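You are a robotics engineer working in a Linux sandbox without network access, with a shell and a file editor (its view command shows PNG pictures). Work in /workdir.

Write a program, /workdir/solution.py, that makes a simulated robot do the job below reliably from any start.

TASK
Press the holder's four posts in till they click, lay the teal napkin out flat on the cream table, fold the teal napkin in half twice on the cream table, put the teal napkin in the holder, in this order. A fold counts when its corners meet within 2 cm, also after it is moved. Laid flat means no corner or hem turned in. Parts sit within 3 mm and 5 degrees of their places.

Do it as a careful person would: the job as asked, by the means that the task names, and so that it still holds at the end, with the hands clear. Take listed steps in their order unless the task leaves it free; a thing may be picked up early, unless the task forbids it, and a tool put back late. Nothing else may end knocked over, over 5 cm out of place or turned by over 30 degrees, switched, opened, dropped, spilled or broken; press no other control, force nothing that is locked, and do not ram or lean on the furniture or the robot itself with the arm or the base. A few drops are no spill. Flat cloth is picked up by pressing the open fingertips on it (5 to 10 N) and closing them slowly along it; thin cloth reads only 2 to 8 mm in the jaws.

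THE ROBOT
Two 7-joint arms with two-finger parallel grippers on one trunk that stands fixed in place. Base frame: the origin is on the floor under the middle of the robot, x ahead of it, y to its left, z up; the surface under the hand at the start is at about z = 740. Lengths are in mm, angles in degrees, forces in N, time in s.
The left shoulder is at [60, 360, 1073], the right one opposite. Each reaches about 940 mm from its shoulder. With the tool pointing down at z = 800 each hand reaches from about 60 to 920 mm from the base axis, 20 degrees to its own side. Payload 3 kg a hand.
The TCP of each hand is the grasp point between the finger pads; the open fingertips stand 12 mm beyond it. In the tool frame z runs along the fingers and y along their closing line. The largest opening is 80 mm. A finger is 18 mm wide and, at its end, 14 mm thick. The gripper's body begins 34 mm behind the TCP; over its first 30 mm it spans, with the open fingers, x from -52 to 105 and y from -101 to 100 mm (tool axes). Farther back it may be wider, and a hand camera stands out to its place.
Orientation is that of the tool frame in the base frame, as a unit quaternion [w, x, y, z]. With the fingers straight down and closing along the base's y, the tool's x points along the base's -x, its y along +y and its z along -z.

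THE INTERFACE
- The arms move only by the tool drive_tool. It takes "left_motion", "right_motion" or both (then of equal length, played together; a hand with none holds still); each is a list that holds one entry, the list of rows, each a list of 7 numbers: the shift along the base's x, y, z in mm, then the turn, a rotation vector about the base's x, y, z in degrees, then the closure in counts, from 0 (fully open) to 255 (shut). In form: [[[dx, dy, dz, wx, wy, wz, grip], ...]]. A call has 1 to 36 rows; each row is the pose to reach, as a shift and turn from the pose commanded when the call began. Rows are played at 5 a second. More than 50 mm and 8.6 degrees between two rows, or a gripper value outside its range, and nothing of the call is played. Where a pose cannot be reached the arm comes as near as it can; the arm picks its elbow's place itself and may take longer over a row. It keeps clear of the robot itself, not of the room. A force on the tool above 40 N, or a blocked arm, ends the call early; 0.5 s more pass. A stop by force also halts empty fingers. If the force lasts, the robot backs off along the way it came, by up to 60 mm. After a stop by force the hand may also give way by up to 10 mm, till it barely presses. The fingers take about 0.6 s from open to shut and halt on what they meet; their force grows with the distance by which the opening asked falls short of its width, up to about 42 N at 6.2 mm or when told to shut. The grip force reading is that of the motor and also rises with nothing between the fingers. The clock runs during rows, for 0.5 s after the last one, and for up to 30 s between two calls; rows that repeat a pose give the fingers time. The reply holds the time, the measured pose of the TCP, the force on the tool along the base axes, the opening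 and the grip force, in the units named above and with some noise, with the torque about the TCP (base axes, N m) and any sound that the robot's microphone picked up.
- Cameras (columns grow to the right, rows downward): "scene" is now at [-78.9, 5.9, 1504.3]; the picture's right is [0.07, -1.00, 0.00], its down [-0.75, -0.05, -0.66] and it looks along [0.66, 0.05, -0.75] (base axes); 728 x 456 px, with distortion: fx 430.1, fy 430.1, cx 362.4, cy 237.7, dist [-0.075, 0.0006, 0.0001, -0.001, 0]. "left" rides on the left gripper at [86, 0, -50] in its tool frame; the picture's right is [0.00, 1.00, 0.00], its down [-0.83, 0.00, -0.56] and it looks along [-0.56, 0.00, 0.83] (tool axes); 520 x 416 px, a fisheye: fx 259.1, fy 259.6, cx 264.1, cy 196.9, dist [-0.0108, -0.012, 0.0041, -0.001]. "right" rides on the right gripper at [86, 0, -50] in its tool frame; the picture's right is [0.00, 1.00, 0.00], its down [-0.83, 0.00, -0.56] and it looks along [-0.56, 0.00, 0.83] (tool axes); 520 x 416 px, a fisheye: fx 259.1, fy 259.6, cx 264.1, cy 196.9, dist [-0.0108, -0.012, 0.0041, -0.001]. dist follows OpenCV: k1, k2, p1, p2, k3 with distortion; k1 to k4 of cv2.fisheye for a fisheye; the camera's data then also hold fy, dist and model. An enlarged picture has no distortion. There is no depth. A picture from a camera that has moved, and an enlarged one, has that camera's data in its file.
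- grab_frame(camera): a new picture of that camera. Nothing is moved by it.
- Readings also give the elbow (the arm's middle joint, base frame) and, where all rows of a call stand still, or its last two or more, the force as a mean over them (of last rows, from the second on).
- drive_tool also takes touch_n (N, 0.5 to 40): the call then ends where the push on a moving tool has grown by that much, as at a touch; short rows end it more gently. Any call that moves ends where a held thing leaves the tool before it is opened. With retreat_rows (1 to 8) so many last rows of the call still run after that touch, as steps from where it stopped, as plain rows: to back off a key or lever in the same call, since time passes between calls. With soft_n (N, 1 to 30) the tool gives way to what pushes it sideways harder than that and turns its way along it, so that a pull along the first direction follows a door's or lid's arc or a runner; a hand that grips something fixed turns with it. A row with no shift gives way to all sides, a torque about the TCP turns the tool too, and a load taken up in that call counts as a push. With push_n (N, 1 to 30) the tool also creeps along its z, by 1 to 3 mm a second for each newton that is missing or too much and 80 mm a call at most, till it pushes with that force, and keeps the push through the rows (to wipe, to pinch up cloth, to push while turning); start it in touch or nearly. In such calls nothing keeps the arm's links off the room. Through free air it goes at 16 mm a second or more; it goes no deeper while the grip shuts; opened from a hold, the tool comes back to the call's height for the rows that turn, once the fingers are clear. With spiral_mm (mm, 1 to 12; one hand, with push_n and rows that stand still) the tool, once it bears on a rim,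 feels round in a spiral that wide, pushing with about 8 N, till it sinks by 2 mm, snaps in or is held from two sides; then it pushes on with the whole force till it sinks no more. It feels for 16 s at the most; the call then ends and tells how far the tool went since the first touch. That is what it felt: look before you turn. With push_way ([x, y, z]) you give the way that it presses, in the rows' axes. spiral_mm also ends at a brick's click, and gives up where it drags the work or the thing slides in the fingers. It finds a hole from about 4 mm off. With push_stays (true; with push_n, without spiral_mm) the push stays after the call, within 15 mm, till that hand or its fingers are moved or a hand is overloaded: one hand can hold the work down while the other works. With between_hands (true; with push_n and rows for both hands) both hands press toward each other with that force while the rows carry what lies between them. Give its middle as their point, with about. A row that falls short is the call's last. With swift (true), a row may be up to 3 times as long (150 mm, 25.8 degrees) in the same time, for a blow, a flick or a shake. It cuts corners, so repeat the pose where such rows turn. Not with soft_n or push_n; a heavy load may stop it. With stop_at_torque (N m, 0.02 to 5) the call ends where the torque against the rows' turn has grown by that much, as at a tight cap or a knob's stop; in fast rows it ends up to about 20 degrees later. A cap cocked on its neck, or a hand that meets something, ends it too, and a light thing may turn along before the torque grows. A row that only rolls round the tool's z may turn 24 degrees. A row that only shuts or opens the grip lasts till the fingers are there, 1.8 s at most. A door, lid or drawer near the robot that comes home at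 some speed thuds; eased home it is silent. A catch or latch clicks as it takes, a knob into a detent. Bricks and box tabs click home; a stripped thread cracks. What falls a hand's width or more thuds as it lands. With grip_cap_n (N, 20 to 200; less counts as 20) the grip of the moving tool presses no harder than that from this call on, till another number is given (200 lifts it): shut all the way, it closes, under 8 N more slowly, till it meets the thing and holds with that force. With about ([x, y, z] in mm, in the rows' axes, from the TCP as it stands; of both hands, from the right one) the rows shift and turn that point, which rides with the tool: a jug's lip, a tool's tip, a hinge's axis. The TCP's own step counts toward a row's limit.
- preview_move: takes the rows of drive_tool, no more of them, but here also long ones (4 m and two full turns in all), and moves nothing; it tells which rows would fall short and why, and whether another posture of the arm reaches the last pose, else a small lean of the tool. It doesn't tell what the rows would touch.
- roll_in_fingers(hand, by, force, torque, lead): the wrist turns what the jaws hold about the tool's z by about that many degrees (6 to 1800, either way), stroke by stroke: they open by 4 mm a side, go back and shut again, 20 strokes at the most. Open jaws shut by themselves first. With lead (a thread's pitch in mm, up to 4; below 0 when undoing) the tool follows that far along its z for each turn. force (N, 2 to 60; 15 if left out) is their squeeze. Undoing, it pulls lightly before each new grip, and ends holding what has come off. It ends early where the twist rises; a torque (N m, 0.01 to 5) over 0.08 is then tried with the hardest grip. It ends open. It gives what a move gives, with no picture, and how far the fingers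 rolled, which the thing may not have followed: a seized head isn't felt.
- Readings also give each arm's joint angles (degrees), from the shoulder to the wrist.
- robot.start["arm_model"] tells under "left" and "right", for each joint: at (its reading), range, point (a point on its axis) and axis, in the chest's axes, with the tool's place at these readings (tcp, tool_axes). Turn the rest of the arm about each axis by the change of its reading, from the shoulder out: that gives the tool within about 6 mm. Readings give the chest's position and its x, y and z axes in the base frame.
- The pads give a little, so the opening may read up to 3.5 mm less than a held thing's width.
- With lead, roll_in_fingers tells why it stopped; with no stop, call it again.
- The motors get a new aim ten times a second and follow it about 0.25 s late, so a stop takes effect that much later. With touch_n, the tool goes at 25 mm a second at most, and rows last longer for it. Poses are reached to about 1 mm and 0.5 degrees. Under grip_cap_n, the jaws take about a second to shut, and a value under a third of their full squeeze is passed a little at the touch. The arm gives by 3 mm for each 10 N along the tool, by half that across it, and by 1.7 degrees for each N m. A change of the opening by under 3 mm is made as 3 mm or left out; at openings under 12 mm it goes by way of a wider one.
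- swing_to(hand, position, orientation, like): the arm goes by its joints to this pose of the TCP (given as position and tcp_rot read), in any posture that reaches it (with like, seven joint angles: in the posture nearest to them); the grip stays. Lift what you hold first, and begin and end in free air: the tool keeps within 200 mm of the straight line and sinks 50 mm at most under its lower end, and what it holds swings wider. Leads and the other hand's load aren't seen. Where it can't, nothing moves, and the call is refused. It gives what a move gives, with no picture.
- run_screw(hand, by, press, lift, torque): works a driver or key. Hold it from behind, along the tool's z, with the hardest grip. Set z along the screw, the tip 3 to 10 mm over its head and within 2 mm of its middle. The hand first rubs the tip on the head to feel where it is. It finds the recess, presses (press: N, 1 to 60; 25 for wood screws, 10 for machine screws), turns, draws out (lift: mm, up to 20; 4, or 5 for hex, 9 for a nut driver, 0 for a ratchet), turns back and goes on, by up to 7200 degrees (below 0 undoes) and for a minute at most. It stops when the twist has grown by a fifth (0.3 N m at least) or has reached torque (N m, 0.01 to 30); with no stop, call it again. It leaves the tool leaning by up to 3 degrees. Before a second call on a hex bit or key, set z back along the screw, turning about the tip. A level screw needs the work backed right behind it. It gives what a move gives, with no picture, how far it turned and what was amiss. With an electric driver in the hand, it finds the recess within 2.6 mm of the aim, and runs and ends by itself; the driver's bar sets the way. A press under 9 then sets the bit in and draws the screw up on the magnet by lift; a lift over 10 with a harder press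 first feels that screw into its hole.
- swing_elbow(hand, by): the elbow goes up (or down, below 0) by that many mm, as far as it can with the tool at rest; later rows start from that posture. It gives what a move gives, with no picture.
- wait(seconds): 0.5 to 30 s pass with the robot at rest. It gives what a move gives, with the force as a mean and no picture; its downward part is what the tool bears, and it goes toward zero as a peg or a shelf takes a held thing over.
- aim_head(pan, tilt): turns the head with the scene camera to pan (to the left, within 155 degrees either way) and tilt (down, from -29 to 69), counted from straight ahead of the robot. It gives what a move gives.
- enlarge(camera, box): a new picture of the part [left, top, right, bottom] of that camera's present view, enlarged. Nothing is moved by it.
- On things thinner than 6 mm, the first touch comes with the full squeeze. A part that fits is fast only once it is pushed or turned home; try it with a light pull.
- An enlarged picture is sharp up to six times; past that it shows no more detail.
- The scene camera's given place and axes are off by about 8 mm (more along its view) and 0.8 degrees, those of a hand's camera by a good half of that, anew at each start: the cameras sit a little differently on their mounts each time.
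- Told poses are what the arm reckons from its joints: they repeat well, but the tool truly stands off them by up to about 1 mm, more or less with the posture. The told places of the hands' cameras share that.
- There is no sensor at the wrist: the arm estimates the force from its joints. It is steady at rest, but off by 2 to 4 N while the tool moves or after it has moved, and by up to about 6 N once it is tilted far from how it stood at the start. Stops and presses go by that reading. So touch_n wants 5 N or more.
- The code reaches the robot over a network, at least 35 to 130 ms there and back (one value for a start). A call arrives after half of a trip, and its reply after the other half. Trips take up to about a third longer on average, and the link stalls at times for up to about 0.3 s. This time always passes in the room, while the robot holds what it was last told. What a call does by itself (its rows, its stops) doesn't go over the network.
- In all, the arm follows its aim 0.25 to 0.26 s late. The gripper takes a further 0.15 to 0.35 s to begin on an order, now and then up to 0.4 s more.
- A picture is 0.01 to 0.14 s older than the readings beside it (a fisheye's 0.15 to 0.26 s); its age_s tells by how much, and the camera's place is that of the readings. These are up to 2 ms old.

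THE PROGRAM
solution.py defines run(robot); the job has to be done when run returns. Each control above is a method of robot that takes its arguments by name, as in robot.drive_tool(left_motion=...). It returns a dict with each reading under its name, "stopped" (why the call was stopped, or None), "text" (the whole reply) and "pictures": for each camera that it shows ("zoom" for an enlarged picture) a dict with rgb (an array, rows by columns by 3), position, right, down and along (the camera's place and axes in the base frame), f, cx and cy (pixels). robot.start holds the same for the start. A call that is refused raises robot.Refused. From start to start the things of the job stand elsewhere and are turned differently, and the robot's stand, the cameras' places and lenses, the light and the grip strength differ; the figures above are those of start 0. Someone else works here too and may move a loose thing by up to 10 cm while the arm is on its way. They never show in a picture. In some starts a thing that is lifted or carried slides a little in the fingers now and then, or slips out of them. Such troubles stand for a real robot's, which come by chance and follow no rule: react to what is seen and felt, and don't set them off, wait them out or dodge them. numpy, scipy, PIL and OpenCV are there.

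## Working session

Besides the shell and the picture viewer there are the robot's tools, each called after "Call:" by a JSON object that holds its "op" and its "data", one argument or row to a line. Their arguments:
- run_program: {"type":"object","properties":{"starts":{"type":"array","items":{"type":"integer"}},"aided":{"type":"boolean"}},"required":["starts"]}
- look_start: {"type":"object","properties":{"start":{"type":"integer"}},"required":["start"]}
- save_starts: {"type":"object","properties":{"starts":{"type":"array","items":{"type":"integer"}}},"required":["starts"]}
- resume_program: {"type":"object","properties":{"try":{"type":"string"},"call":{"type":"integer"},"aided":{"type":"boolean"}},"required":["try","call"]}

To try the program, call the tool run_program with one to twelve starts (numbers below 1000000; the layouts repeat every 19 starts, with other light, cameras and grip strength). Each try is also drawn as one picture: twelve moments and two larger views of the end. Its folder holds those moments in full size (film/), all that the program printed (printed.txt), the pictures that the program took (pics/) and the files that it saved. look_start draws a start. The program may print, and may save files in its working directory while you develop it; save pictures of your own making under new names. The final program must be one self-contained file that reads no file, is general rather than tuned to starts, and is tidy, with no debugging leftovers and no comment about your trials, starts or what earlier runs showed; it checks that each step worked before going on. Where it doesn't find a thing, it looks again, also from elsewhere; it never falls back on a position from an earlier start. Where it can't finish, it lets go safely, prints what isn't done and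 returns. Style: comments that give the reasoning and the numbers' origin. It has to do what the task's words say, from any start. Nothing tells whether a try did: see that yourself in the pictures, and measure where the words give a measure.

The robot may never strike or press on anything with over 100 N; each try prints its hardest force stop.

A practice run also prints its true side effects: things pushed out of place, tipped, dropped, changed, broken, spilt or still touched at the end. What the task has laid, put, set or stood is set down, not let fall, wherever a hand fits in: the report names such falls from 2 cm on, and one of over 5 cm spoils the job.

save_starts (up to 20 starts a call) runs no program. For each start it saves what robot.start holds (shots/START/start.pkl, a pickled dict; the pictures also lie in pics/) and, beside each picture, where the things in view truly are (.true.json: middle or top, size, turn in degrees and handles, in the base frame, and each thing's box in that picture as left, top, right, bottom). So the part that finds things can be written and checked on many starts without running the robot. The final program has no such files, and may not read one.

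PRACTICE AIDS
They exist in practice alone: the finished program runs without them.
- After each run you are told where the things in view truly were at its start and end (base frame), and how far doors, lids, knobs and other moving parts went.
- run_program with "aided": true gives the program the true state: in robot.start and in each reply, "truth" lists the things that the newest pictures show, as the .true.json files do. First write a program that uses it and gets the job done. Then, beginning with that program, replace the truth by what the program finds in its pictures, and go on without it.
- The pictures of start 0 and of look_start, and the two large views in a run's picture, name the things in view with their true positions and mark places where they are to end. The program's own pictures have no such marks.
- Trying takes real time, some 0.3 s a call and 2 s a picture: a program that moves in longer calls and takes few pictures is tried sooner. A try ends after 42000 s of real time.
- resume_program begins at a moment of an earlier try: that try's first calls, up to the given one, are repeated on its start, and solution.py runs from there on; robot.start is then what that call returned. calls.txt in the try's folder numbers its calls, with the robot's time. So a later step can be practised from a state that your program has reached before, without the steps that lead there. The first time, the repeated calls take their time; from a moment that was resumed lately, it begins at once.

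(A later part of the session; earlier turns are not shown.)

Call:
{"op": "run_program", "data": {
  "starts": [96,97,98,99,100,101,102,103,104,105,106,107],
  "aided": true
}}

```text
start 96: the program ran to its end; ended at 1506 s after 871 calls; force stops 0; side effects: nh post is still touched; picture: runs/157_start96/film.png
truly, at the start (base frame, mm): napkin holder middle [653.0, -169.0, 749.0], turned 137.0 degrees; beech post middle [431.0, 416.0, 778.0], turned -102.0 degrees; beech post middle [480.0, 405.0, 778.0], turned -102.0 degrees; beech post middle [529.0, 394.0, 778.0], turned -102.0 degrees; beech post middle [578.0, 384.0, 778.0], turned -102.0 degrees; teal napkin middle [605.0, 169.0, 763.0], its own corners [[535.0, 127.0, 744.0], [669.0, 75.0, 741.0], [593.0, 183.0, 806.0], [507.0, 269.0, 741.0]], 19% lying open; cream table top [670.0, 20.0, 740.0], turned -90.0 degrees; holder top [653.0, -169.0, 758.0], turned 137.0 degrees; drilled block middle [505.0, 400.0, 749.0], turned -102.0 degrees
truly, at the end (base frame, mm): napkin holder middle [744.0, -331.0, 749.0], turned 177.0 degrees; beech post middle [739.0, -453.0, 779.0], turned -111.0 degrees; beech post middle [750.0, -209.0, 779.0], turned -90.0 degrees; beech post middle [866.0, -337.0, 779.0], turned -89.0 degrees; beech post middle [622.0, -326.0, 779.0], turned -90.0 degrees; teal napkin middle [457.0, -8.0, 758.0], its own corners [[365.0, -46.0, 741.0], [400.0, 66.0, 772.0], [399.0, 92.0, 751.0], [373.0, -34.0, 742.0]], 14% lying open; cream table top [670.0, 20.0, 740.0], turned -90.0 degrees; holder top [744.0, -331.0, 758.0], turned 177.0 degrees
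truly, parts that move: drink can ring pull turns from 0 (shut) to 100 (open) degrees: -0 at the start, -0 to -0 on the way, -0 at the end

start 97: the program ran to its end; ended at 1500 s after 892 calls; force stops 17, the hardest at 59 N; side effects: nh napkin is still touched; picture: runs/157_start97/film.png
truly, at the start (base frame, mm): napkin holder middle [452.0, -187.0, 749.0], turned 17.0 degrees; beech post middle [478.0, 430.0, 778.0], turned -78.0 degrees; beech post middle [527.0, 440.0, 778.0], turned -78.0 degrees; beech post middle [576.0, 450.0, 778.0], turned -78.0 degrees; beech post middle [625.0, 460.0, 778.0], turned -78.0 degrees; teal napkin middle [498.0, 251.0, 762.0], its own corners [[417.0, 235.0, 749.0], [541.0, 153.0, 741.0], [486.0, 258.0, 794.0], [416.0, 355.0, 741.0]], 19% lying open; cream table top [570.0, 70.0, 740.0], turned -90.0 degrees; holder top [452.0, -187.0, 758.0], turned 17.0 degrees; drilled block middle [552.0, 445.0, 749.0], turned -78.0 degrees
truly, at the end (base frame, mm): napkin holder middle [749.0, -283.0, 749.0], turned -1.0 degrees; beech post middle [748.0, -405.0, 779.0], turned -169.0 degrees; beech post middle [751.0, -161.0, 779.0], turned -160.0 degrees; beech post middle [627.0, -282.0, 779.0], turned -174.0 degrees; teal napkin middle [359.0, 136.0, 738.0], its own corners [[559.0, 308.0, 741.0], [528.0, -57.0, 741.0], [204.0, -31.0, 679.0], [220.0, 313.0, 719.0]], 88% lying open; cream table top [570.0, 70.0, 740.0], turned -90.0 degrees; holder top [749.0, -283.0, 758.0], turned -1.0 degrees; drilled block middle [552.0, 443.0, 749.0], turned -79.0 degrees
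truly, parts that move: drink can ring pull turns from 0 (shut) to 100 (open) degrees: -0 at the start, -0 to -0 on the way, -0 at the end

start 98: the program ran to its end; ended at 1501 s after 841 calls; force stops 0; side effects: nh napkin is still touched; picture: runs/157_start98/film.png
truly, at the start (base frame, mm): napkin holder middle [489.0, -147.0, 749.0], turned 110.0 degrees; beech post middle [389.0, 413.0, 778.0], turned -105.0 degrees; beech post middle [437.0, 400.0, 778.0], turned -105.0 degrees; beech post middle [486.0, 388.0, 778.0], turned -105.0 degrees; beech post middle [534.0, 375.0, 778.0], turned -105.0 degrees; teal napkin middle [570.0, 210.0, 763.0], its own corners [[502.0, 184.0, 741.0], [620.0, 111.0, 742.0], [523.0, 213.0, 777.0], [482.0, 322.0, 741.0]], 18% lying open; cream table top [620.0, 70.0, 740.0], turned -90.0 degrees; holder top [489.0, -147.0, 758.0], turned 110.0 degrees; drilled block middle [462.0, 394.0, 749.0], turned -105.0 degrees
truly, at the end (base frame, mm): napkin holder middle [741.0, -283.0, 749.0], turned 85.0 degrees; beech post middle [731.0, -405.0, 779.0], turned -169.0 degrees; beech post middle [751.0, -161.0, 779.0], turned -160.0 degrees; beech post middle [619.0, -273.0, 779.0], turned -175.0 degrees; teal napkin middle [387.0, 138.0, 733.0], its own corners [[272.0, -47.0, 675.0], [276.0, 307.0, 662.0], [556.0, 329.0, 746.0], [572.0, -37.0, 741.0]], 80% lying open; cream table top [620.0, 70.0, 740.0], turned -90.0 degrees; holder top [741.0, -283.0, 758.0], turned 85.0 degrees; drilled block middle [462.0, 394.0, 749.0], turned -105.0 degrees
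truly, parts that move: drink can ring pull turns from 0 (shut) to 100 (open) degrees: -0 at the start, -0 to -0 on the way, -0 at the end

start 99: the program ran to its end; ended at 1501 s after 876 calls; force stops 0; side effects: nh napkin is still touched; picture: runs/157_start99/film.png
truly, at the start (base frame, mm): napkin holder middle [570.0, -197.0, 749.0], turned -166.0 degrees; beech post middle [466.0, 343.0, 778.0], turned -87.0 degrees; beech post middle [516.0, 346.0, 778.0], turned -87.0 degrees; beech post middle [566.0, 348.0, 778.0], turned -87.0 degrees; beech post middle [616.0, 350.0, 778.0], turned -87.0 degrees; teal napkin middle [587.0, 186.0, 760.0], its own corners [[524.0, 158.0, 748.0], [614.0, 77.0, 743.0], [570.0, 203.0, 796.0], [543.0, 314.0, 743.0]], 19% lying open; cream table top [670.0, 20.0, 740.0], turned -90.0 degrees; holder top [570.0, -197.0, 758.0], turned -166.0 degrees; drilled block middle [541.0, 347.0, 749.0], turned -87.0 degrees
truly, at the end (base frame, mm): napkin holder middle [743.0, -335.0, 749.0], turned 176.0 degrees; beech post middle [864.0, -343.0, 779.0], turned -150.0 degrees; beech post middle [734.0, -457.0, 779.0], turned -161.0 degrees; beech post middle [751.0, -213.0, 779.0], turned -149.0 degrees; teal napkin middle [767.0, 139.0, 747.0], its own corners [[770.0, 298.0, 741.0], [642.0, 140.0, 753.0], [820.0, -96.0, 754.0], [731.0, 198.0, 752.0]], 31% lying open; cream table top [670.0, 20.0, 740.0], turned -90.0 degrees; holder top [743.0, -335.0, 758.0], turned 176.0 degrees; drilled block middle [541.0, 346.0, 749.0], turned -88.0 degrees
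truly, parts that move: drink can ring pull turns from 0 (shut) to 100 (open) degrees: -0 at the start, -0 to -0 on the way, -0 at the end

start 100: the program ran to its end; ended at 1506 s after 897 calls; force stops 0; side effects: nh napkin is still touched; picture: runs/157_start100/film.png
truly, at the start (base frame, mm): napkin holder middle [602.0, -278.0, 749.0], turned 7.0 degrees; beech post middle [330.0, 329.0, 778.0], turned -54.0 degrees; beech post middle [370.0, 358.0, 778.0], turned -54.0 degrees; beech post middle [411.0, 387.0, 778.0], turned -54.0 degrees; beech post middle [452.0, 416.0, 778.0], turned -54.0 degrees; teal napkin middle [506.0, 132.0, 764.0], its own corners [[424.0, 162.0, 741.0], [468.0, 17.0, 742.0], [467.0, 158.0, 798.0], [530.0, 254.0, 741.0]], 18% lying open; cream table top [620.0, 20.0, 740.0], turned -90.0 degrees; holder top [602.0, -278.0, 758.0], turned 7.0 degrees; drilled block middle [391.0, 373.0, 749.0], turned -54.0 degrees
truly, at the end (base frame, mm): napkin holder middle [749.0, -336.0, 749.0], turned 0.0 degrees; beech post middle [627.0, -337.0, 779.0], turned -166.0 degrees; beech post middle [749.0, -214.0, 779.0], turned -166.0 degrees; teal napkin middle [555.0, 135.0, 749.0], its own corners [[426.0, 196.0, 742.0], [543.0, 137.0, 760.0], [755.0, 43.0, 743.0], [612.0, 12.0, 754.0]], 32% lying open; cream table top [620.0, 20.0, 740.0], turned -90.0 degrees; holder top [749.0, -336.0, 758.0], turned 0.0 degrees; drilled block middle [391.0, 373.0, 749.0], turned -54.0 degrees
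truly, parts that move: drink can ring pull turns from 0 (shut) to 100 (open) degrees: -0 at the start, -0 to -0 on the way, -0 at the end

start 101: the program ran to its end; ended at 1501 s after 853 calls; force stops 0; side effects: nh napkin is still touched; picture: runs/157_start101/film.png
truly, at the start (base frame, mm): napkin holder middle [557.0, -118.0, 749.0], turned -16.0 degrees; beech post middle [491.0, 439.0, 778.0], turned -82.0 degrees; beech post middle [540.0, 446.0, 778.0], turned -82.0 degrees; beech post middle [590.0, 453.0, 778.0], turned -82.0 degrees; beech post middle [639.0, 460.0, 778.0], turned -82.0 degrees; teal napkin middle [541.0, 256.0, 763.0], its own corners [[476.0, 239.0, 741.0], [591.0, 160.0, 742.0], [516.0, 258.0, 796.0], [446.0, 345.0, 741.0]], 18% lying open; cream table top [670.0, 70.0, 740.0], turned -90.0 degrees; holder top [557.0, -118.0, 758.0], turned -16.0 degrees; drilled block middle [565.0, 449.0, 749.0], turned -82.0 degrees
truly, at the end (base frame, mm): napkin holder middle [738.0, -283.0, 749.0], turned -5.0 degrees; beech post middle [859.0, -295.0, 779.0], turned 150.0 degrees; beech post middle [617.0, -272.0, 779.0], turned -127.0 degrees; beech post middle [750.0, -162.0, 779.0], turned -107.0 degrees; teal napkin middle [870.0, 133.0, 1062.0], its own corners [[916.0, 61.0, 1013.0], [909.0, 16.0, 1002.0], [858.0, 297.0, 1051.0], [885.0, 271.0, 1017.0]], 20% lying open; cream table top [670.0, 70.0, 740.0], turned -90.0 degrees; holder top [738.0, -283.0, 758.0], turned -5.0 degrees
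truly, parts that move: drink can ring pull turns from 0 (shut) to 100 (open) degrees: -0 at the start, -0 to -0 on the way, -0 at the end

start 102: the program ran to its end; ended at 1500 s after 895 calls; force stops 9, the hardest at 66 N; side effects: nh napkin is still touched; picture: runs/157_start102/film.png
truly, at the start (base frame, mm): napkin holder middle [490.0, -12.0, 749.0], turned 87.0 degrees; beech post middle [468.0, 519.0, 778.0], turned -102.0 degrees; beech post middle [517.0, 509.0, 778.0], turned -102.0 degrees; beech post middle [566.0, 498.0, 778.0], turned -102.0 degrees; beech post middle [615.0, 488.0, 778.0], turned -102.0 degrees; teal napkin middle [484.0, 291.0, 764.0], its own corners [[411.0, 277.0, 741.0], [541.0, 198.0, 746.0], [450.0, 296.0, 812.0], [419.0, 423.0, 741.0]], 18% lying open; cream table top [570.0, 120.0, 740.0], turned -90.0 degrees; holder top [490.0, -12.0, 758.0], turned 87.0 degrees; drilled block middle [541.0, 503.0, 749.0], turned -102.0 degrees
truly, at the end (base frame, mm): napkin holder middle [741.0, -240.0, 749.0], turned 86.0 degrees; beech post middle [619.0, -231.0, 779.0], turned -151.0 degrees; beech post middle [750.0, -118.0, 779.0], turned -132.0 degrees; beech post middle [732.0, -362.0, 779.0], turned -141.0 degrees; teal napkin middle [348.0, 174.0, 736.0], its own corners [[542.0, 346.0, 741.0], [213.0, 355.0, 704.0], [213.0, -6.0, 676.0], [516.0, -16.0, 741.0]], 84% lying open; cream table top [570.0, 120.0, 740.0], turned -90.0 degrees; holder top [741.0, -240.0, 758.0], turned 86.0 degrees; drilled block middle [542.0, 505.0, 749.0], turned -103.0 degrees
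truly, parts that move: drink can ring pull turns from 0 (shut) to 100 (open) degrees: -0 at the start, -0 to -0 on the way, -0 at the end

start 103: the program ran to its end; ended at 1501 s after 836 calls; force stops 0; side effects: nh napkin is still touched; picture: runs/157_start103/film.png
truly, at the start (base frame, mm): napkin holder middle [662.0, -166.0, 749.0], turned -159.0 degrees; beech post middle [471.0, 411.0, 778.0], turned -111.0 degrees; beech post middle [518.0, 393.0, 778.0], turned -111.0 degrees; beech post middle [564.0, 375.0, 778.0], turned -111.0 degrees; beech post middle [611.0, 357.0, 778.0], turned -111.0 degrees; teal napkin middle [540.0, 145.0, 761.0], its own corners [[470.0, 153.0, 741.0], [574.0, 43.0, 742.0], [544.0, 207.0, 798.0], [519.0, 263.0, 742.0]], 16% lying open; cream table top [670.0, 20.0, 740.0], turned -90.0 degrees; holder top [662.0, -166.0, 758.0], turned -159.0 degrees; drilled block middle [541.0, 384.0, 749.0], turned -111.0 degrees
truly, at the end (base frame, mm): napkin holder middle [741.0, -331.0, 749.0], turned 176.0 degrees; beech post middle [733.0, -453.0, 779.0], turned 119.0 degrees; beech post middle [863.0, -339.0, 779.0], turned -144.0 degrees; beech post middle [749.0, -209.0, 779.0], turned -150.0 degrees; beech post middle [620.0, -323.0, 779.0], turned -162.0 degrees; teal napkin middle [607.0, 99.0, 942.0], its own corners [[598.0, -74.0, 1081.0], [607.0, -78.0, 777.0], [680.0, 260.0, 779.0], [570.0, 233.0, 1091.0]], 16% lying open; cream table top [670.0, 20.0, 740.0], turned -90.0 degrees; holder top [741.0, -331.0, 758.0], turned 176.0 degrees; drilled block middle [540.0, 382.0, 749.0], turned -111.0 degrees
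truly, parts that move: drink can ring pull turns from 0 (shut) to 100 (open) degrees: -0 at the start, -0 to -0 on the way, -0 at the end

start 104: the program ran to its end; ended at 1505 s after 922 calls; force stops 1, the hardest at 49 N; side effects: nh napkin is still touched; picture: runs/157_start104/film.png
truly, at the start (base frame, mm): napkin holder middle [627.0, -217.0, 749.0], turned -7.0 degrees; beech post middle [588.0, 363.0, 778.0], turned -69.0 degrees; beech post middle [635.0, 381.0, 778.0], turned -69.0 degrees; beech post middle [681.0, 400.0, 778.0], turned -69.0 degrees; beech post middle [728.0, 418.0, 778.0], turned -69.0 degrees; teal napkin middle [585.0, 126.0, 763.0], its own corners [[520.0, 112.0, 741.0], [644.0, 35.0, 742.0], [511.0, 169.0, 769.0], [507.0, 239.0, 741.0]], 17% lying open; cream table top [670.0, 20.0, 740.0], turned -90.0 degrees; holder top [627.0, -217.0, 758.0], turned -7.0 degrees; drilled block middle [658.0, 390.0, 749.0], turned -69.0 degrees
truly, at the end (base frame, mm): napkin holder middle [549.0, -272.0, 749.0], turned 32.0 degrees; beech post middle [614.0, -375.0, 779.0], turned -98.0 degrees; beech post middle [652.0, -207.0, 779.0], turned -86.0 degrees; beech post middle [445.0, -337.0, 779.0], turned -107.0 degrees; beech post middle [484.0, -169.0, 779.0], turned -123.0 degrees; teal napkin middle [553.0, -269.0, 764.0], its own corners [[441.0, -224.0, 761.0], [446.0, -238.0, 758.0], [424.0, -229.0, 759.0], [429.0, -238.0, 764.0]], 25% lying open; cream table top [670.0, 20.0, 740.0], turned -90.0 degrees; holder top [549.0, -272.0, 758.0], turned 32.0 degrees
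truly, parts that move: drink can ring pull turns from 0 (shut) to 100 (open) degrees: -0 at the start, -0 to -0 on the way, -0 at the end

start 105: the program ran to its end; ended at 1501 s after 869 calls; force stops 0; side effects: none; picture: runs/157_start105/film.png
truly, at the start (base frame, mm): napkin holder middle [660.0, -147.0, 749.0], turned -4.0 degrees; beech post middle [491.0, 336.0, 778.0], turned -82.0 degrees; beech post middle [540.0, 343.0, 778.0], turned -82.0 degrees; beech post middle [590.0, 350.0, 778.0], turned -82.0 degrees; beech post middle [639.0, 357.0, 778.0], turned -82.0 degrees; teal napkin middle [614.0, 204.0, 764.0], its own corners [[531.0, 192.0, 741.0], [639.0, 83.0, 742.0], [626.0, 292.0, 747.0], [586.0, 328.0, 741.0]], 18% lying open; cream table top [670.0, 20.0, 740.0], turned -90.0 degrees; holder top [660.0, -147.0, 758.0], turned -4.0 degrees; drilled block middle [565.0, 346.0, 749.0], turned -82.0 degrees
truly, at the end (base frame, mm): napkin holder middle [741.0, -336.0, 749.0], turned -4.0 degrees; beech post middle [732.0, -458.0, 779.0], turned -133.0 degrees; beech post middle [863.0, -345.0, 779.0], turned -121.0 degrees; beech post middle [620.0, -326.0, 779.0], turned -137.0 degrees; beech post middle [751.0, -214.0, 779.0], turned -122.0 degrees; teal napkin middle [683.0, 113.0, 747.0], its own corners [[805.0, -76.0, 741.0], [542.0, -34.0, 741.0], [668.0, 200.0, 741.0], [826.0, 180.0, 755.0]], 61% lying open; cream table top [670.0, 20.0, 740.0], turned -90.0 degrees; holder top [741.0, -336.0, 758.0], turned -4.0 degrees; drilled block middle [565.0, 346.0, 749.0], turned -82.0 degrees; drink can ring pull middle [603.0, -623.0, 1024.0], turned to -0.0 degrees (shut 0.0, open 100.0); drink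 can middle [598.0, -620.0, 968.0], turned -120.0 degrees
truly, parts that move: drink can ring pull turns from 0 (shut) to 100 (open) degrees: -0 at the start, -0 to -0 on the way, -0 at the end

start 106: the program ran to its end; ended at 1502 s after 818 calls; force stops 0; side effects: none; picture: runs/157_start106/film.png
truly, at the start (base frame, mm): napkin holder middle [670.0, -213.0, 749.0], turned -94.0 degrees; beech post middle [608.0, 372.0, 778.0], turned -101.0 degrees; beech post middle [657.0, 362.0, 778.0], turned -101.0 degrees; beech post middle [706.0, 353.0, 778.0], turned -101.0 degrees; beech post middle [755.0, 343.0, 778.0], turned -101.0 degrees; teal napkin middle [649.0, 181.0, 763.0], its own corners [[565.0, 176.0, 741.0], [666.0, 66.0, 741.0], [644.0, 150.0, 794.0], [603.0, 307.0, 741.0]], 20% lying open; cream table top [770.0, 20.0, 740.0], turned -90.0 degrees; holder top [670.0, -213.0, 758.0], turned -94.0 degrees; drilled block middle [682.0, 357.0, 749.0], turned -101.0 degrees
truly, at the end (base frame, mm): napkin holder middle [751.0, -339.0, 749.0], turned -94.0 degrees; beech post middle [744.0, -461.0, 779.0], turned 127.0 degrees; beech post middle [873.0, -347.0, 779.0], turned 135.0 degrees; beech post middle [629.0, -332.0, 779.0], turned 127.0 degrees; beech post middle [759.0, -218.0, 779.0], turned -127.0 degrees; teal napkin middle [637.0, 69.0, 742.0], its own corners [[439.0, -107.0, 741.0], [810.0, -118.0, 741.0], [835.0, 231.0, 741.0], [522.0, 220.0, 742.0]], 94% lying open; cream table top [770.0, 20.0, 740.0], turned -90.0 degrees; holder top [751.0, -339.0, 758.0], turned -94.0 degrees
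truly, parts that move: drink can ring pull turns from 0 (shut) to 100 (open) degrees: -0 at the start, -0 to -0 on the way, -0 at the end

start 107: the program ran to its end; ended at 1501 s after 813 calls; force stops 1, the hardest at 53 N; side effects: none; picture: runs/157_start107/film.png
truly, at the start (base frame, mm): napkin holder middle [530.0, -87.0, 749.0], turned 88.0 degrees; beech post middle [510.0, 451.0, 778.0], turned -116.0 degrees; beech post middle [555.0, 429.0, 778.0], turned -116.0 degrees; beech post middle [600.0, 407.0, 778.0], turned -116.0 degrees; beech post middle [645.0, 385.0, 778.0], turned -116.0 degrees; teal napkin middle [564.0, 233.0, 761.0], its own corners [[481.0, 232.0, 764.0], [567.0, 114.0, 742.0], [587.0, 325.0, 754.0], [542.0, 364.0, 741.0]], 21% lying open; cream table top [620.0, 70.0, 740.0], turned -90.0 degrees; holder top [530.0, -87.0, 758.0], turned 88.0 degrees; drilled block middle [578.0, 418.0, 749.0], turned -116.0 degrees
truly, at the end (base frame, mm): napkin holder middle [742.0, -284.0, 749.0], turned 86.0 degrees; beech post middle [621.0, -276.0, 779.0], turned -133.0 degrees; beech post middle [750.0, -162.0, 779.0], turned -128.0 degrees; beech post middle [735.0, -405.0, 779.0], turned -143.0 degrees; teal napkin middle [605.0, 125.0, 743.0], its own corners [[421.0, 317.0, 741.0], [762.0, 261.0, 743.0], [787.0, -58.0, 741.0], [426.0, -58.0, 741.0]], 91% lying open; cream table top [620.0, 70.0, 740.0], turned -90.0 degrees; holder top [742.0, -284.0, 758.0], turned 86.0 degrees
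truly, parts that move: drink can ring pull turns from 0 (shut) to 100 (open) degrees: -0 at the start, -0 to -0 on the way, -0 at the end
```

```bash
cd /workdir; cat > /tmp/sm.py <<'E'
import sys,glob,re,ast,numpy as np
for r in sorted(glob.glob(f'/workdir/runs/{sys.argv[1]}_*'),key=lambda s:int(s.split('start')[1])):
    out=r.split('start')[1]; t=0
    for l in open(r+'/log.txt'):
        k=re.search(r' t (\d+)',l)
        if k: t=int(k[1])
        arr=lambda: np.array(ast.literal_eval(l[l.index('[['):].strip()))
        if 'posts done' in l: out+=' P%d'%float(l.split()[-1])
        elif l.startswith('FLAT'): out+='\n   FLAT %d'%t
        elif '#fold_first' in l:
            C=arr(); C=C[np.argsort(C[:,0])]; s=''
            for a,b in (C[:2],C[2:]):
                if (a[2],-a[1])>(b[2],-b[1]): a,b=b,a
                s+=' (%d,%d,%d)'%tuple(b-a)
            out+=' F1'+s
        elif 'misfit' in l: out+=' mf'+l.split()[-1]
        elif re.search('@held 1[56]',l): out+=' w'+l.split()[2][1:-1]
        elif 'left behind' in l: out+=' lb'+l.split()[-1]
        elif re.search(r'@down\S* 1[56]\d',l):
            C=arr(); out+=' %s:%d'%(l.split()[0][6:] or 'd',max(np.linalg.norm(a-b) for a in C for b in C))
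        elif '#fold_second' in l: out+=' F2='+l.split()[2]
        elif '#loaded' in l: out+=' L='+l.split()[2]
        elif '#end' in l: out+=' END='+l.split()[2]+' t%d'%t
        elif 'TROUBLE' in l or 'lost' in l or 'CHECK' in l: out+=' ['+l.strip()[:60 if 'lost' not in l else 4]+']'
    print(out)
E
python3 /tmp/sm.py 157
```

```text
96 P251
   FLAT 603 F1 (5,-8,1) (0,-14,1) mf4 w2.1 lb0.0
   FLAT 1228 F1 (3,-10,1) (2,-23,0) mf11 w4.2 lb0.0 d:19 F2=21 H7:20 H8:24 H9:19 d:22 L=23
97 P226
   FLAT 727 F1 (1,-8,0) (-1,-7,1) mf8 w3.7 lb0.0 d:13 F2=15 H7:19 H8:40 H9:37 d:32 L=33
98 P215
   FLAT 540 F1 (4,-12,1) (-2,7,1) mf11 w3.2 lb0.0 d:13 F2=25 H7:31 H8:12 H9:12 d:22 L=24
99 P247
   FLAT 1116 F1 (-6,14,2) (2,-5,0) mf9 w3.2 lb0.0 d:16 F2=17 H7:33 H8:19 H9:17 d:14 L=15
100 P256
   FLAT 1126 F1 (9,-369,5) (-8,365,10) mf367 F1 (4,-9,8) (3,-14,2) mf9 w2.7 lb0.0 d:24 F2=23 H7:18 H8:19 H9:20 d:27 L=27
101 P335
   FLAT 1124 F1 (5,-8,1) (-3,20,1) mf9 w3.5 lb0.0 d:13 F2=13 H7:20 H8:13 H9:12 d:26 L=26
102 P216
   FLAT 554 F1 (7,-8,4) (2,-12,1) mf10 w4.4 lb0.0 d:13 F2=15 H7:5 H8:7 H9:5 d:48 L=49
103 P326
   FLAT 1039 F1 (6,-7,1) (-1,-12,1) mf9 w2.9 lb0.01 d:15 F2=20 H7:21 H8:23 H9:27 d:41 L=42
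104 P270
   FLAT 625 F1 (7,-7,1) (5,-13,0) mf13 w2.5 lb0.0 d:15 F2=23 H7:20 H8:22 H9:18 d:71 L=71
   FLAT 1350 F1 (-5,17,2) (-2,16,3) mf9 w2.2 lb0.0 d:16 F2=17
105 P245
   FLAT 867 F1 (5,-4,1) (2,-9,1) mf10 w3.5 lb0.0 d:12 F2=13 H7:12 H8:34 H9:31 d:13 L=14
106 P423
107 P220
   FLAT 693 F1 (2,-12,0) (-2,-7,1) mf13 w5.1 lb0.0 d:15 F2=16 H7:18 H8:21 H9:18 d:18 L=20
```

```bash
cd /workdir; cat > /tmp/dn.py <<'E'
import sys,glob,re,ast,numpy as np
for r in sorted(glob.glob(f'/workdir/runs/{sys.argv[1]}_*'),key=lambda s:int(s.split('start')[1])):
    order=None; out=''
    for l in open(r+'/log.txt'):
        arr=lambda: np.array(ast.literal_eval(l[l.index('[['):].strip()))
        if '  middle [[' in l:
            C=arr(); i=np.argsort(C[:,0]); rear=sorted(i[:2],key=lambda k:C[k,1]); front=sorted(i[2:],key=lambda k:-C[k,1]); order=rear+front
            out+='\n'+r.split('start')[1]+' mid '+' '.join('%d,%d'%tuple(c) for c in C[order])
        elif re.search(r'@(down\S*|loose|tight|hang) 1[56]\d',l) :
            C=arr()[order or slice(None)]; t=l.split()[0][1:].replace('down_','')
            out+='\n    %-6s'%t+' s '+' '.join('%4d'%c for c in C[:,0])+'  y '+' '.join('%3d'%c for c in C[:,1])+'  z '+' '.join('%4d'%c for c in C[:,2])+'  max %d'%max(np.linalg.norm(a-b) for a in C for b in C)
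    print(out,end='')
E
python3 /tmp/dn.py 157
```

```text
96 mid -180,-8 -185,0 191,2 191,-11
96 mid -183,-7 -186,3 189,-4 192,-26
    down   s -165 -171 -164 -158  y   6  15  -3   1  z  -19  -21  -21  -21  max 19
    loose  s -163 -168 -160 -155  y   4  14  -5  -1  z  -14  -16  -16  -16  max 20
    tight  s -167 -172 -165 -158  y   5  14  -4   0  z  -15  -17  -17  -17  max 19
    H7     s -167 -174 -174 -158  y  -1   7   1  14  z  -22  -24  -24  -23  max 20
    H8     s -169 -173 -172 -151  y   1   9   5  16  z  -22  -24  -24  -20  max 24
    H9     s -165 -172 -173 -154  y   2  10   7  12  z  -23  -25  -25  -25  max 19
    hang   s  -24  -24  -21  -18  y  -4   7  10   1  z -170 -180 -180 -168  max 17
    down   s -166 -173 -173 -155  y   2   8  -5   9  z  -22  -24  -24  -24  max 22
97 mid -180,-9 -181,-1 194,-5 193,-11
    down   s -164 -170 -167 -159  y   7   8  15   7  z  -15  -14  -22  -22  max 13
    loose  s -158 -165 -160 -152  y   9  11  18  11  z  -11  -10  -17  -17  max 14
    tight  s -150 -155 -156 -148  y  17  18  24  16  z  -13  -12  -19  -19  max 11
    H7     s -151 -157 -158 -156  y  20  20  24   5  z  -17  -17  -24  -24  max 19
    H8     s -147 -154 -153 -142  y  18  18  23 -16  z  -22  -21  -24  -24  max 40
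    H9     s -146 -156 -156 -138  y  17  16  20 -13  z  -24  -22  -25  -21  max 37
    hang   s  -30  -33  -15  -14  y  19  16  24   1  z -155 -163 -169 -160  max 24
    down   s -142 -144 -158 -145  y  14  -2  25   8  z  -17  -13  -24  -24  max 32
98 mid -182,-12 -185,1 189,-3 191,-10
    down   s -162 -167 -169 -159  y   8  14   5   8  z  -10  -21  -21  -21  max 13
    loose  s -156 -162 -163 -139  y   9  17   9  15  z  -15  -17  -17  -17  max 24
    tight  s -161 -167 -168 -144  y  11  19  11  17  z  -15  -17  -17  -17  max 24
    H7     s -158 -166 -153 -156  y  12  15  -8 -15  z  -11  -24  -24  -24  max 31
    H8     s -162 -169 -166 -159  y  10  17  16   9  z  -19  -24  -24  -24  max 12
    H9     s -160 -167 -166 -159  y   9  18  15   9  z  -20  -24  -24  -24  max 12
    hang   s  -21  -13   -4  -10  y   1   2   4  -2  z -172 -183 -177 -176  max 17
    down   s -162 -170 -151 -150  y   9  11  -1   6  z   -9  -20  -23  -23  max 22
99 mid -180,-17 -186,-3 190,1 193,-5
    down   s -171 -174 -174 -164  y  -4  12   8  11  z  -18  -19  -21  -21  max 16
    loose  s -166 -169 -169 -159  y  -6  10   5   9  z  -14  -15  -17  -17  max 16
    tight  s -171 -174 -174 -164  y  -4  12   7  10  z  -14  -15  -17  -17  max 16
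    H7     s -168 -173 -158 -163  y  -2  15  -7 -17  z  -20  -24  -24  -24  max 33
    H8     s -169 -173 -173 -168  y  -3  16  12   5  z  -21  -22  -24  -24  max 19
    H9     s -167 -170 -169 -167  y   0  17  16   9  z  -22  -22  -25  -25  max 17
    hang   s  -23  -23    1   -2  y  -2  10   1  -2  z -171 -181 -181 -182  max 26
    down   s -169 -176 -176 -165  y  -1   9   3   0  z  -20  -24  -25  -25  max 14
100 mid -182,-13 -186,-3 189,-4 191,-17
    down   s -171 -174 -170 -164  y -33 -22 -13 -12  z  -12  -18  -16  -22  max 24
    loose  s -166 -168 -165 -159  y -36 -26 -17 -17  z   -6  -12   -9  -16  max 22
    tight  s -166 -170 -168 -164  y -35 -26 -18 -18  z   -7  -12  -10  -17  max 19
    H7     s -163 -169 -168 -163  y -18  -8  -7  -3  z  -13  -19  -20  -24  max 18
    H8     s -164 -170 -168 -163  y -22  -9  -8  -5  z  -14  -18  -19  -24  max 19
    H9     s -163 -169 -166 -162  y -22  -8  -6  -4  z  -14  -18  -18  -24  max 20
    hang   s  -40  -39  -21  -11  y -28 -20 -16 -13  z -166 -173 -177 -179  max 35
    down   s -168 -174 -157 -152  y -33 -24 -21 -18  z   -8  -10  -12  -24  max 27
101 mid -187,-9 -192,-1 184,1 187,-19
    down   s -168 -174 -173 -161  y   3   9  10   9  z  -16  -21  -21  -21  max 13
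    loose  s -164 -170 -169 -157  y   3   9  10   8  z  -12  -16  -16  -16  max 13
    tight  s -168 -175 -174 -162  y   3  10  11  10  z  -12  -16  -16  -16  max 13
    H7     s -170 -177 -177 -161  y   3   9   5  18  z  -17  -22  -23  -22  max 20
    H8     s -170 -177 -176 -166  y   1   9   8  13  z  -20  -23  -24  -24  max 13
    H9     s -168 -173 -172 -168  y   4  13  14  10  z  -17  -23  -24  -24  max 12
    hang   s  -22  -18   -8  -14  y  -1   7   5  -7  z -173 -185 -185 -183  max 19
    down   s -174 -169 -176 -157  y  -6  19   5   3  z  -17  -24  -24  -24  max 26
102 mid -176,-13 -183,-6 191,0 193,-12
    down   s -168 -172 -171 -160  y   8   3  10  10  z  -18  -21  -22  -22  max 13
    loose  s -164 -168 -167 -155  y   7   2   9   9  z  -14  -16  -18  -18  max 14
    tight  s -169 -173 -173 -161  y   7   2  10   9  z  -14  -16  -18  -18  max 14
    H7     s -170 -170 -172 -167  y   7   6  11   9  z  -20  -22  -23  -24  max 5
    H8     s -172 -173 -172 -167  y   1  -1   3  -1  z  -19  -22  -24  -24  max 7
    H9     s -165 -165 -166 -165  y  10  10  13   9  z  -21  -23  -25  -25  max 5
    hang   s  -26  -14   -7   -7  y  -1  -1  -4  -9  z -172 -177 -182 -183  max 23
    down   s -160 -161 -165 -133  y   7   8 -29   8  z  -20  -24  -24  -24  max 48
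103 mid -182,-10 -188,-3 191,1 190,-11
    down   s -165 -174 -167 -159  y   6   9  14   6  z  -19  -21  -21  -21  max 15
    loose  s -160 -169 -162 -149  y   6   8  13   7  z  -14  -16  -16  -16  max 20
    tight  s -154 -172 -166 -154  y  16  10  14   9  z  -15  -17  -17  -17  max 19
    H7     s -157 -175 -174 -154  y  14   6  13   8  z  -22  -23  -24  -24  max 21
    H8     s -154 -175 -175 -158  y  16   6  12   7  z  -22  -24  -24  -24  max 23
    H9     s -155 -175 -175 -158  y  12   2   7 -15  z  -24  -24  -25  -25  max 27
    hang   s  -25  -30  -23  -19  y  12  -2   7 -10  z -156 -181 -183 -165  max 29
    down   s -152 -177 -176 -151  y  14   3   4 -27  z  -24  -24  -24  -24  max 41
104 mid -182,-8 -189,-1 188,0 193,-13
    down   s -163 -171 -168 -158  y   5  14   6   5  z  -18  -19  -20  -21  max 15
    loose  s -159 -167 -164 -145  y   6  14   7   7  z  -15  -16  -17  -17  max 23
    tight  s -154 -173 -170 -151  y  13  14   6   6  z  -14  -14  -16  -17  max 23
    H7     s -157 -175 -173 -156  y  11  12  10   8  z  -21  -19  -23  -24  max 20
    H8     s -155 -174 -171 -152  y  14  14  15  15  z  -21  -20  -23  -24  max 22
    H9     s -155 -173 -172 -155  y  16  15  14  14  z  -22  -21  -24  -24  max 18
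    hang   s  -30  -35  -22  -19  y  10  10  11  10  z -158 -180 -182 -167  max 25
    down   s -154 -173 -129 -123  y  12  11 -43  28  z  -24  -21  -25  -24  max 71
104 mid -181,-20 -186,-2 190,-1 192,-17
    down   s -162 -172 -170 -157  y   1   8  12   2  z  -18  -17  -21  -22  max 16
    loose  s -158 -167 -164 -151  y   2   8  14   5  z  -14  -13  -17  -18  max 17
    tight  s -153 -168 -166 -153  y  10  10  17   7  z  -13  -11  -17  -18  max 16
105 mid -180,-4 -184,0 192,-3 194,-12
    down   s -165 -173 -171 -161  y   5   2   4   5  z  -19  -22  -22  -22  max 12
    loose  s -159 -168 -165 -155  y   5   2   4   5  z  -14  -17  -17  -17  max 13
    tight  s -164 -172 -170 -156  y   5   2   5   7  z  -14  -17  -17  -17  max 16
    H7     s -160 -169 -167 -160  y   7   1  13   9  z  -21  -22  -24  -24  max 12
    H8     s -162 -168 -165 -134  y   5   1  15   5  z  -23  -23  -24  -24  max 34
    H9     s -162 -169 -165 -139  y   6   1  16   9  z  -23  -25  -25  -25  max 31
    hang   s  -21  -25  -19  -14  y   3  -1   4  -1  z -160 -168 -183 -171  max 23
    down   s -163 -168 -168 -155  y   4   3  12   7  z  -22  -24  -25  -25  max 13
107 mid -182,-18 -185,-6 193,-2 190,-9
    down   s -167 -176 -173 -161  y  -1   4   0   1  z  -18  -18  -20  -20  max 15
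    loose  s -162 -172 -168 -157  y   1   6   1   2  z  -13  -14  -15  -16  max 15
    tight  s -166 -175 -174 -162  y  -1   4  -1   0  z  -13  -14  -15  -16  max 13
    H7     s -167 -175 -174 -175  y  -1   9   8  -9  z  -20  -22  -23  -24  max 18
    H8     s -167 -175 -173 -171  y  -1   9  10 -11  z  -20  -22  -22  -24  max 21
    H9     s -165 -171 -170 -169  y   0  13  13  -5  z  -22  -22  -23  -25  max 18
    hang   s  -28  -32  -23  -20  y  -3   7   9 -10  z -171 -183 -182 -183  max 20
    down   s -170 -175 -176 -165  y  -3   9   3  -6  z  -19  -23  -24  -24  max 18
```

```bash
cd /workdir; cat /tmp/ld.py; cat > /tmp/hs.py <<'E'
import sys; sys.path.insert(0,'/tmp')
from off import m
import pickle,glob,numpy as np
for r in sorted(glob.glob('runs/15[37]_*')):
    for s in pickle.load(open(r+'/seen.pkl','rb')):
        if s['tag']=='fetched':
            C=np.array(s['truth']['own_corners'])[:,:2]; H=s['holder'].copy(); H[2]=m.wrap(H[2],90); own=m.own_places(C,H); own=own[np.argsort(own[:,0])]
            B=m.placed(m.rectangle(*m.BLOCK_SIZE),s['block'])
            print(r[5:],s['table'].round(),H.round(),'rear',own[:2].max(0).round(),'front',own[2:].max(0).round(),'gap',round(own[:2,1].max()-193-135),'block gap',round(B[:,1].min()-C[:,1].max())); break
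E
python3 /tmp/hs.py
```

```text
import pickle,cv2
def load(r):
    D=pickle.load(open(f'/workdir/runs/{r}/seen.pkl','rb'))
    for d in D:
        if d['picture']['rgb'].ndim<3: d['picture']['rgb']=cv2.imdecode(d['picture']['rgb'],1)
    return D
153_start84 [672.  18.   0.] [ 549. -280.   31.] rear [ 76. 353.] front [450. 386.] gap 25 block gap 51
153_start85 [672.  18.   0.] [ 546. -282.   32.] rear [ 97. 359.] front [472. 381.] gap 31 block gap 43
153_start86 [676.  22.   0.] [ 546. -275.   32.] rear [ 77. 341.] front [450. 359.] gap 13 block gap 45
153_start87 [776.  22.  -0.] [ 554. -273.   31.] rear [ 71. 349.] front [444. 382.] gap 21 block gap 37
153_start88 [624.  70.   0.] [ 549. -227.   32.] rear [ 54. 331.] front [421. 354.] gap 3 block gap 60
153_start89 [788.  22.   0.] [ 548. -273.   30.] rear [ 52. 347.] front [425. 386.] gap 19 block gap 48
153_start90 [624.  70.   0.] [ 549. -224.   32.] rear [ 37. 328.] front [410. 353.] gap 0 block gap 147
153_start91 [576.  22.   0.] [ 547. -273.   31.] rear [  8. 339.] front [375. 395.] gap 11 block gap 53
153_start92 [572.  18.   0.] [ 544. -281.   33.] rear [ 63. 358.] front [419. 384.] gap 30 block gap 52
153_start93 [776.  22.  -0.] [ 544. -274.   31.] rear [ 82. 338.] front [455. 375.] gap 10 block gap 24
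153_start94 [772.  18.   0.] [ 549. -279.   31.] rear [ 73. 355.] front [432. 415.] gap 27 block gap 53
153_start95 [724.  70.   0.] [ 544. -228.   33.] rear [ 54. 323.] front [427. 350.] gap -5 block gap 124
157_start100 [624.  18.   0.] [ 550. -276.   31.] rear [ 68. 344.] front [441. 376.] gap 16 block gap 29
157_start101 [676.  70.   0.] [ 544. -229.   32.] rear [ 57. 335.] front [431. 344.] gap 7 block gap 127
157_start102 [572. 122.   0.] [ 546. -174.   32.] rear [ 27. 328.] front [391. 389.] gap 0 block gap 103
157_start103 [676.  22.  -0.] [ 550. -276.   31.] rear [ 78. 345.] front [448. 382.] gap 17 block gap 42
157_start104 [676.  22.  -0.] [ 544. -273.   32.] rear [ 76. 347.] front [450. 366.] gap 19 block gap 64
157_start105 [676.  18.   0.] [ 546. -282.   33.] rear [105. 353.] front [478. 368.] gap 25 block gap 25
157_start107 [624.  70.   0.] [ 547. -227.   31.] rear [ 43. 316.] front [416. 346.] gap -12 block gap 71
157_start96 [672.  22.   0.] [ 547. -275.   32.] rear [ 76. 341.] front [445. 372.] gap 13 block gap 84
157_start97 [572.  70.   0.] [ 553. -225.   33.] rear [ 28. 322.] front [399. 361.] gap -6 block gap 108
157_start98 [620.  70.   0.] [ 550. -222.   32.] rear [ 50. 336.] front [422. 352.] gap 8 block gap 50
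157_start99 [676.  18.   0.] [ 550. -274.   32.] rear [ 78. 335.] front [449. 366.] gap 7 block gap 52
```

```bash
cd /workdir; cat > /tmp/lt.py <<'E'
import sys; sys.path.insert(0,'/tmp')
from ld import load
import cv2,numpy as np
rows=[]
for r in sys.argv[1:]:
    D=load(r); i=next(k for k,d in enumerate(D) if d['tag']=='loose')
    ims=[cv2.resize(D[k]['picture']['rgb'][130:400,110:520,::-1],None,fx=1.25,fy=1.25) for k in (i-2,i,i+3)]
    rows.append(np.hstack(ims))
im=np.vstack(rows); cv2.imwrite('/workdir/v/a.png',(255*(im/255.)**0.65).astype(np.uint8))
E
python3 /tmp/lt.py 157_start104 157_start97 157_start98 157_start101
```

```text
(no output)
```

View /workdir/v/a.png

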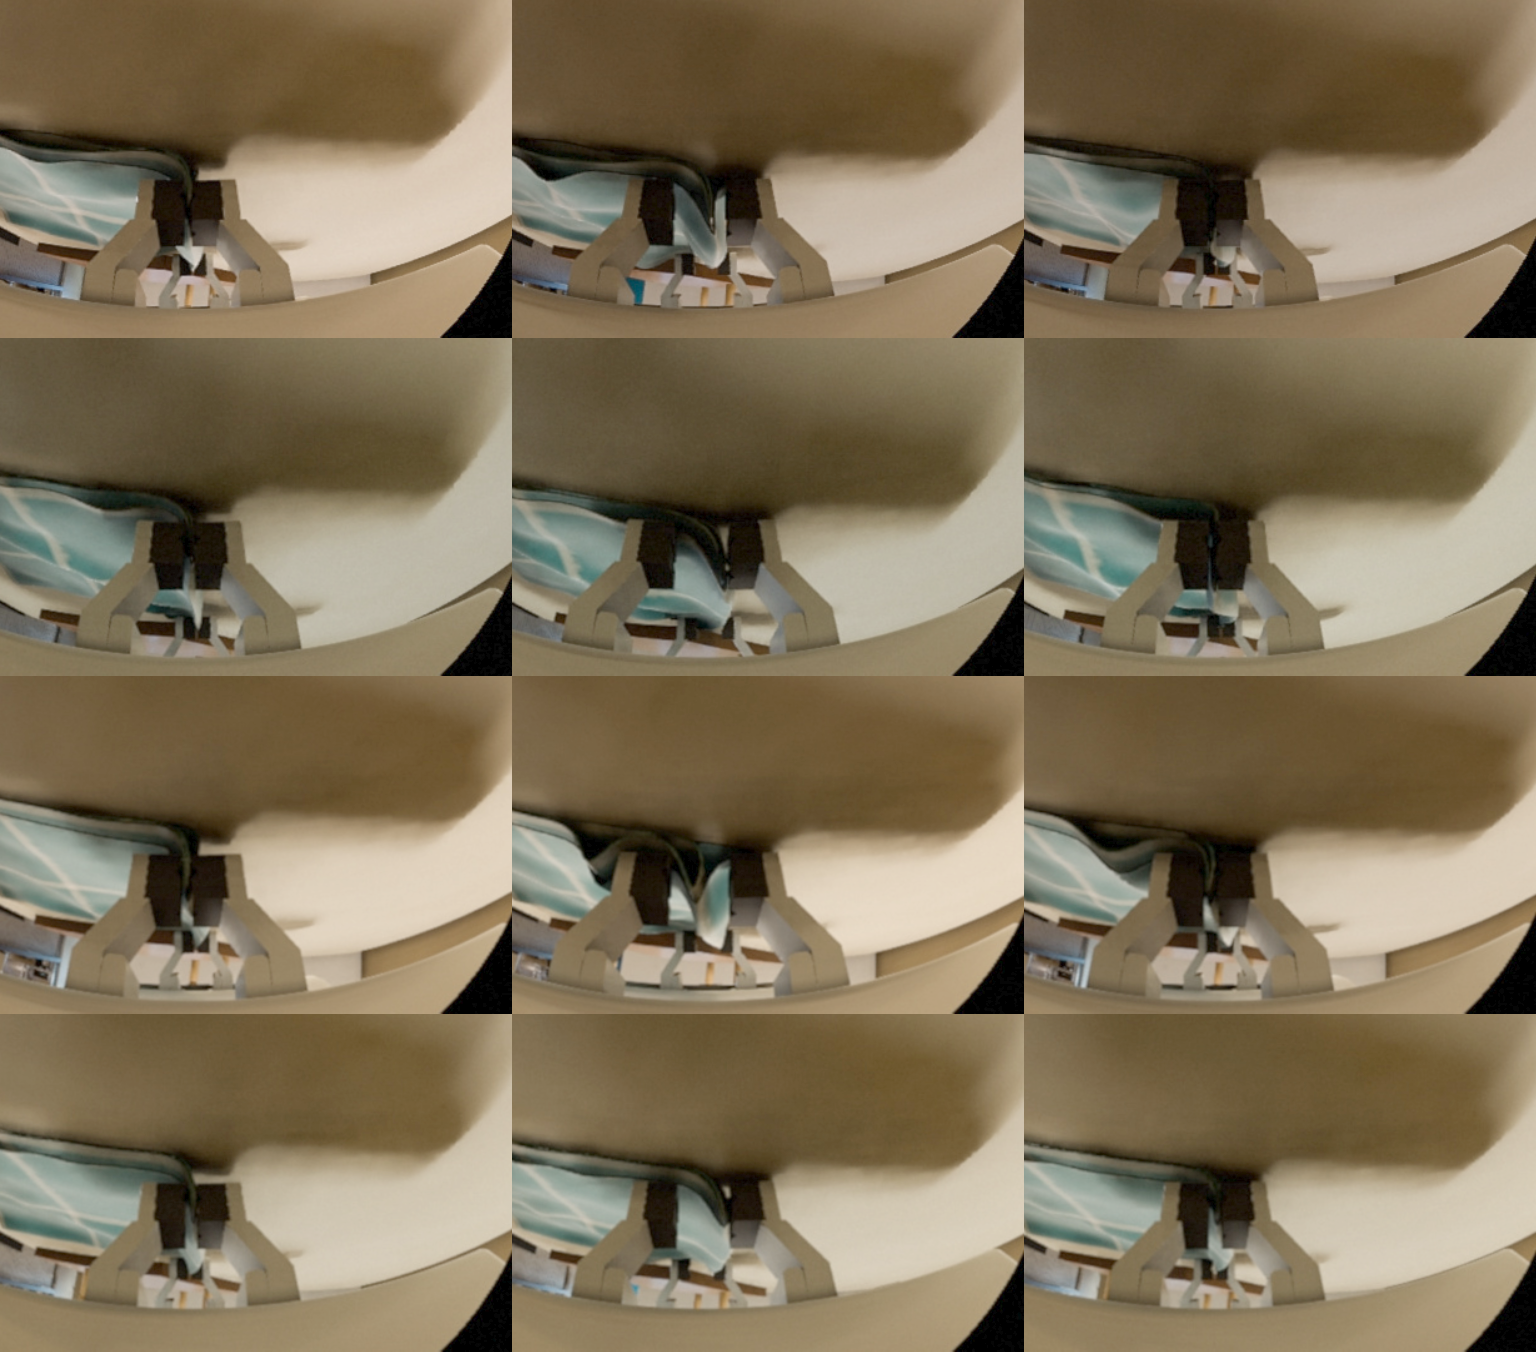

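```bash
cd /workdir; cat > /tmp/m2.py <<'E'
import itertools
LAY=((251,245,-40),(251,175,-40),(221,157,-40),(190,139,-40),(135,106,-40),(67,53,-40),(43,33,-29),(20,15,-18),(0,10,-6))
for tx,ty in ((670,20),(570,120)):
    room.table=np.array([tx,ty,0.])[:len(room.table)]
    for hx,hy in ((548,-298),(560,-282),(575,-278),(590,-272)):
      for dx,dy,da in ((0,0,0),(4,-6,3)):
        room.holder=np.array([hx+dx,ty+hy+dy,30.+da]); room.block=np.array([tx,ty+400,0.]); room.seated={0,1,2,3}
        ahead=m.heading(35); pin=m.crease_pinches(np.array([650,150.]),ahead)
        P={h:m.tilted(m.at(pin[h].place,750),35-90*m.SIDE[h],t) for h,t in zip(m.HANDS,(18,9))}
        hold=m.Hold(P); way=m.way_of(hold,[(86-b,8,z,l) for b,z,l in LAY],room.holder[:2],room.holder[2],m.HOLDER_Z+m.TIP)
        print(ty,hx,hy,[round(w['left'].lean@m.heading(30)) for w in way],[round(room.wall_gap(w['right'])) for w in way[:5]],[round(room.wall_gap(w['right'].at_height(740))) for w in way[1:4]],[round(min(room.leeway(p,0) for p in w.values())) for w in way[4:]],round(min(room.leeway(p,61) for p in way[-1].values())))
E
sed -i 's/COUNTER_Z = 920.0 /COUNTER_Z = 912.0 /' src/b_vision.py; python3 src/build.py z0.py; timeout 500 python3 /tmp/mock.py /tmp/m2.py 2>&1 | tail -17
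```

```text
2730 lines
20 548 -298 [-40, -40, -40, -40, -40, -40, -29, -18, -6] [31, 19, 3, 17, 24] [-34, -19, -3] [37, 21, 20, 18, 1] 1
20 548 -298 [-39, -39, -39, -39, -39, -39, -28, -17, -5] [23, 12, -3, 12, 21] [-42, -26, -9] [37, 21, 20, 18, 1] 1
20 560 -282 [-40, -40, -40, -40, -40, -40, -29, -18, -6] [47, 35, 19, 33, 40] [-18, -3, 13] [37, 21, 20, 18, 1] 1
20 560 -282 [-39, -39, -39, -39, -39, -39, -28, -17, -5] [39, 28, 13, 28, 37] [-26, -10, 7] [37, 21, 20, 18, 1] 1
20 575 -278 [-40, -40, -40, -40, -40, -40, -29, -18, -6] [51, 39, 23, 37, 44] [-14, 1, 17] [37, 21, 20, 18, 1] 1
20 575 -278 [-39, -39, -39, -39, -39, -39, -28, -17, -5] [43, 32, 17, 32, 41] [-22, -6, 11] [37, 21, 20, 18, 1] 1
20 590 -272 [-40, -40, -40, -40, -40, -40, -29, -18, -6] [57, 45, 29, 43, 50] [-8, 7, 23] [37, 21, 20, 18, 1] 1
20 590 -272 [-39, -39, -39, -39, -39, -39, -28, -17, -5] [49, 38, 23, 38, 47] [-16, 0, 17] [37, 21, 20, 18, 1] 1
120 548 -298 [-40, -40, -40, -40, -40, -40, -29, -18, -6] [31, 19, 3, 17, 24] [-34, -19, -3] [37, 21, 20, 18, 1] 1
120 548 -298 [-39, -39, -39, -39, -39, -39, -28, -17, -5] [23, 12, -3, 12, 21] [-42, -26, -9] [37, 21, 20, 18, 1] 1
120 560 -282 [-40, -40, -40, -40, -40, -40, -29, -18, -6] [47, 35, 19, 33, 40] [-18, -3, 13] [37, 21, 20, 18, 1] 1
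120 560 -282 [-39, -39, -39, -39, -39, -39, -28, -17, -5] [39, 28, 13, 28, 37] [-26, -10, 7] [37, 21, 20, 18, 1] 1
120 575 -278 [-40, -40, -40, -40, -40, -40, -29, -18, -6] [51, 39, 23, 37, 44] [-14, 1, 17] [37, 21, 20, 18, 1] 1
120 575 -278 [-39, -39, -39, -39, -39, -39, -28, -17, -5] [43, 32, 17, 32, 41] [-22, -6, 11] [37, 21, 20, 18, 1] 1
120 590 -272 [-40, -40, -40, -40, -40, -40, -29, -18, -6] [57, 45, 29, 43, 50] [-8, 7, 23] [37, 21, 20, 18, 1] 1
120 590 -272 [-39, -39, -39, -39, -39, -39, -28, -17, -5] [49, 38, 23, 38, 47] [-16, 0, 17] [37, 21, 20, 18, 1] 1
```

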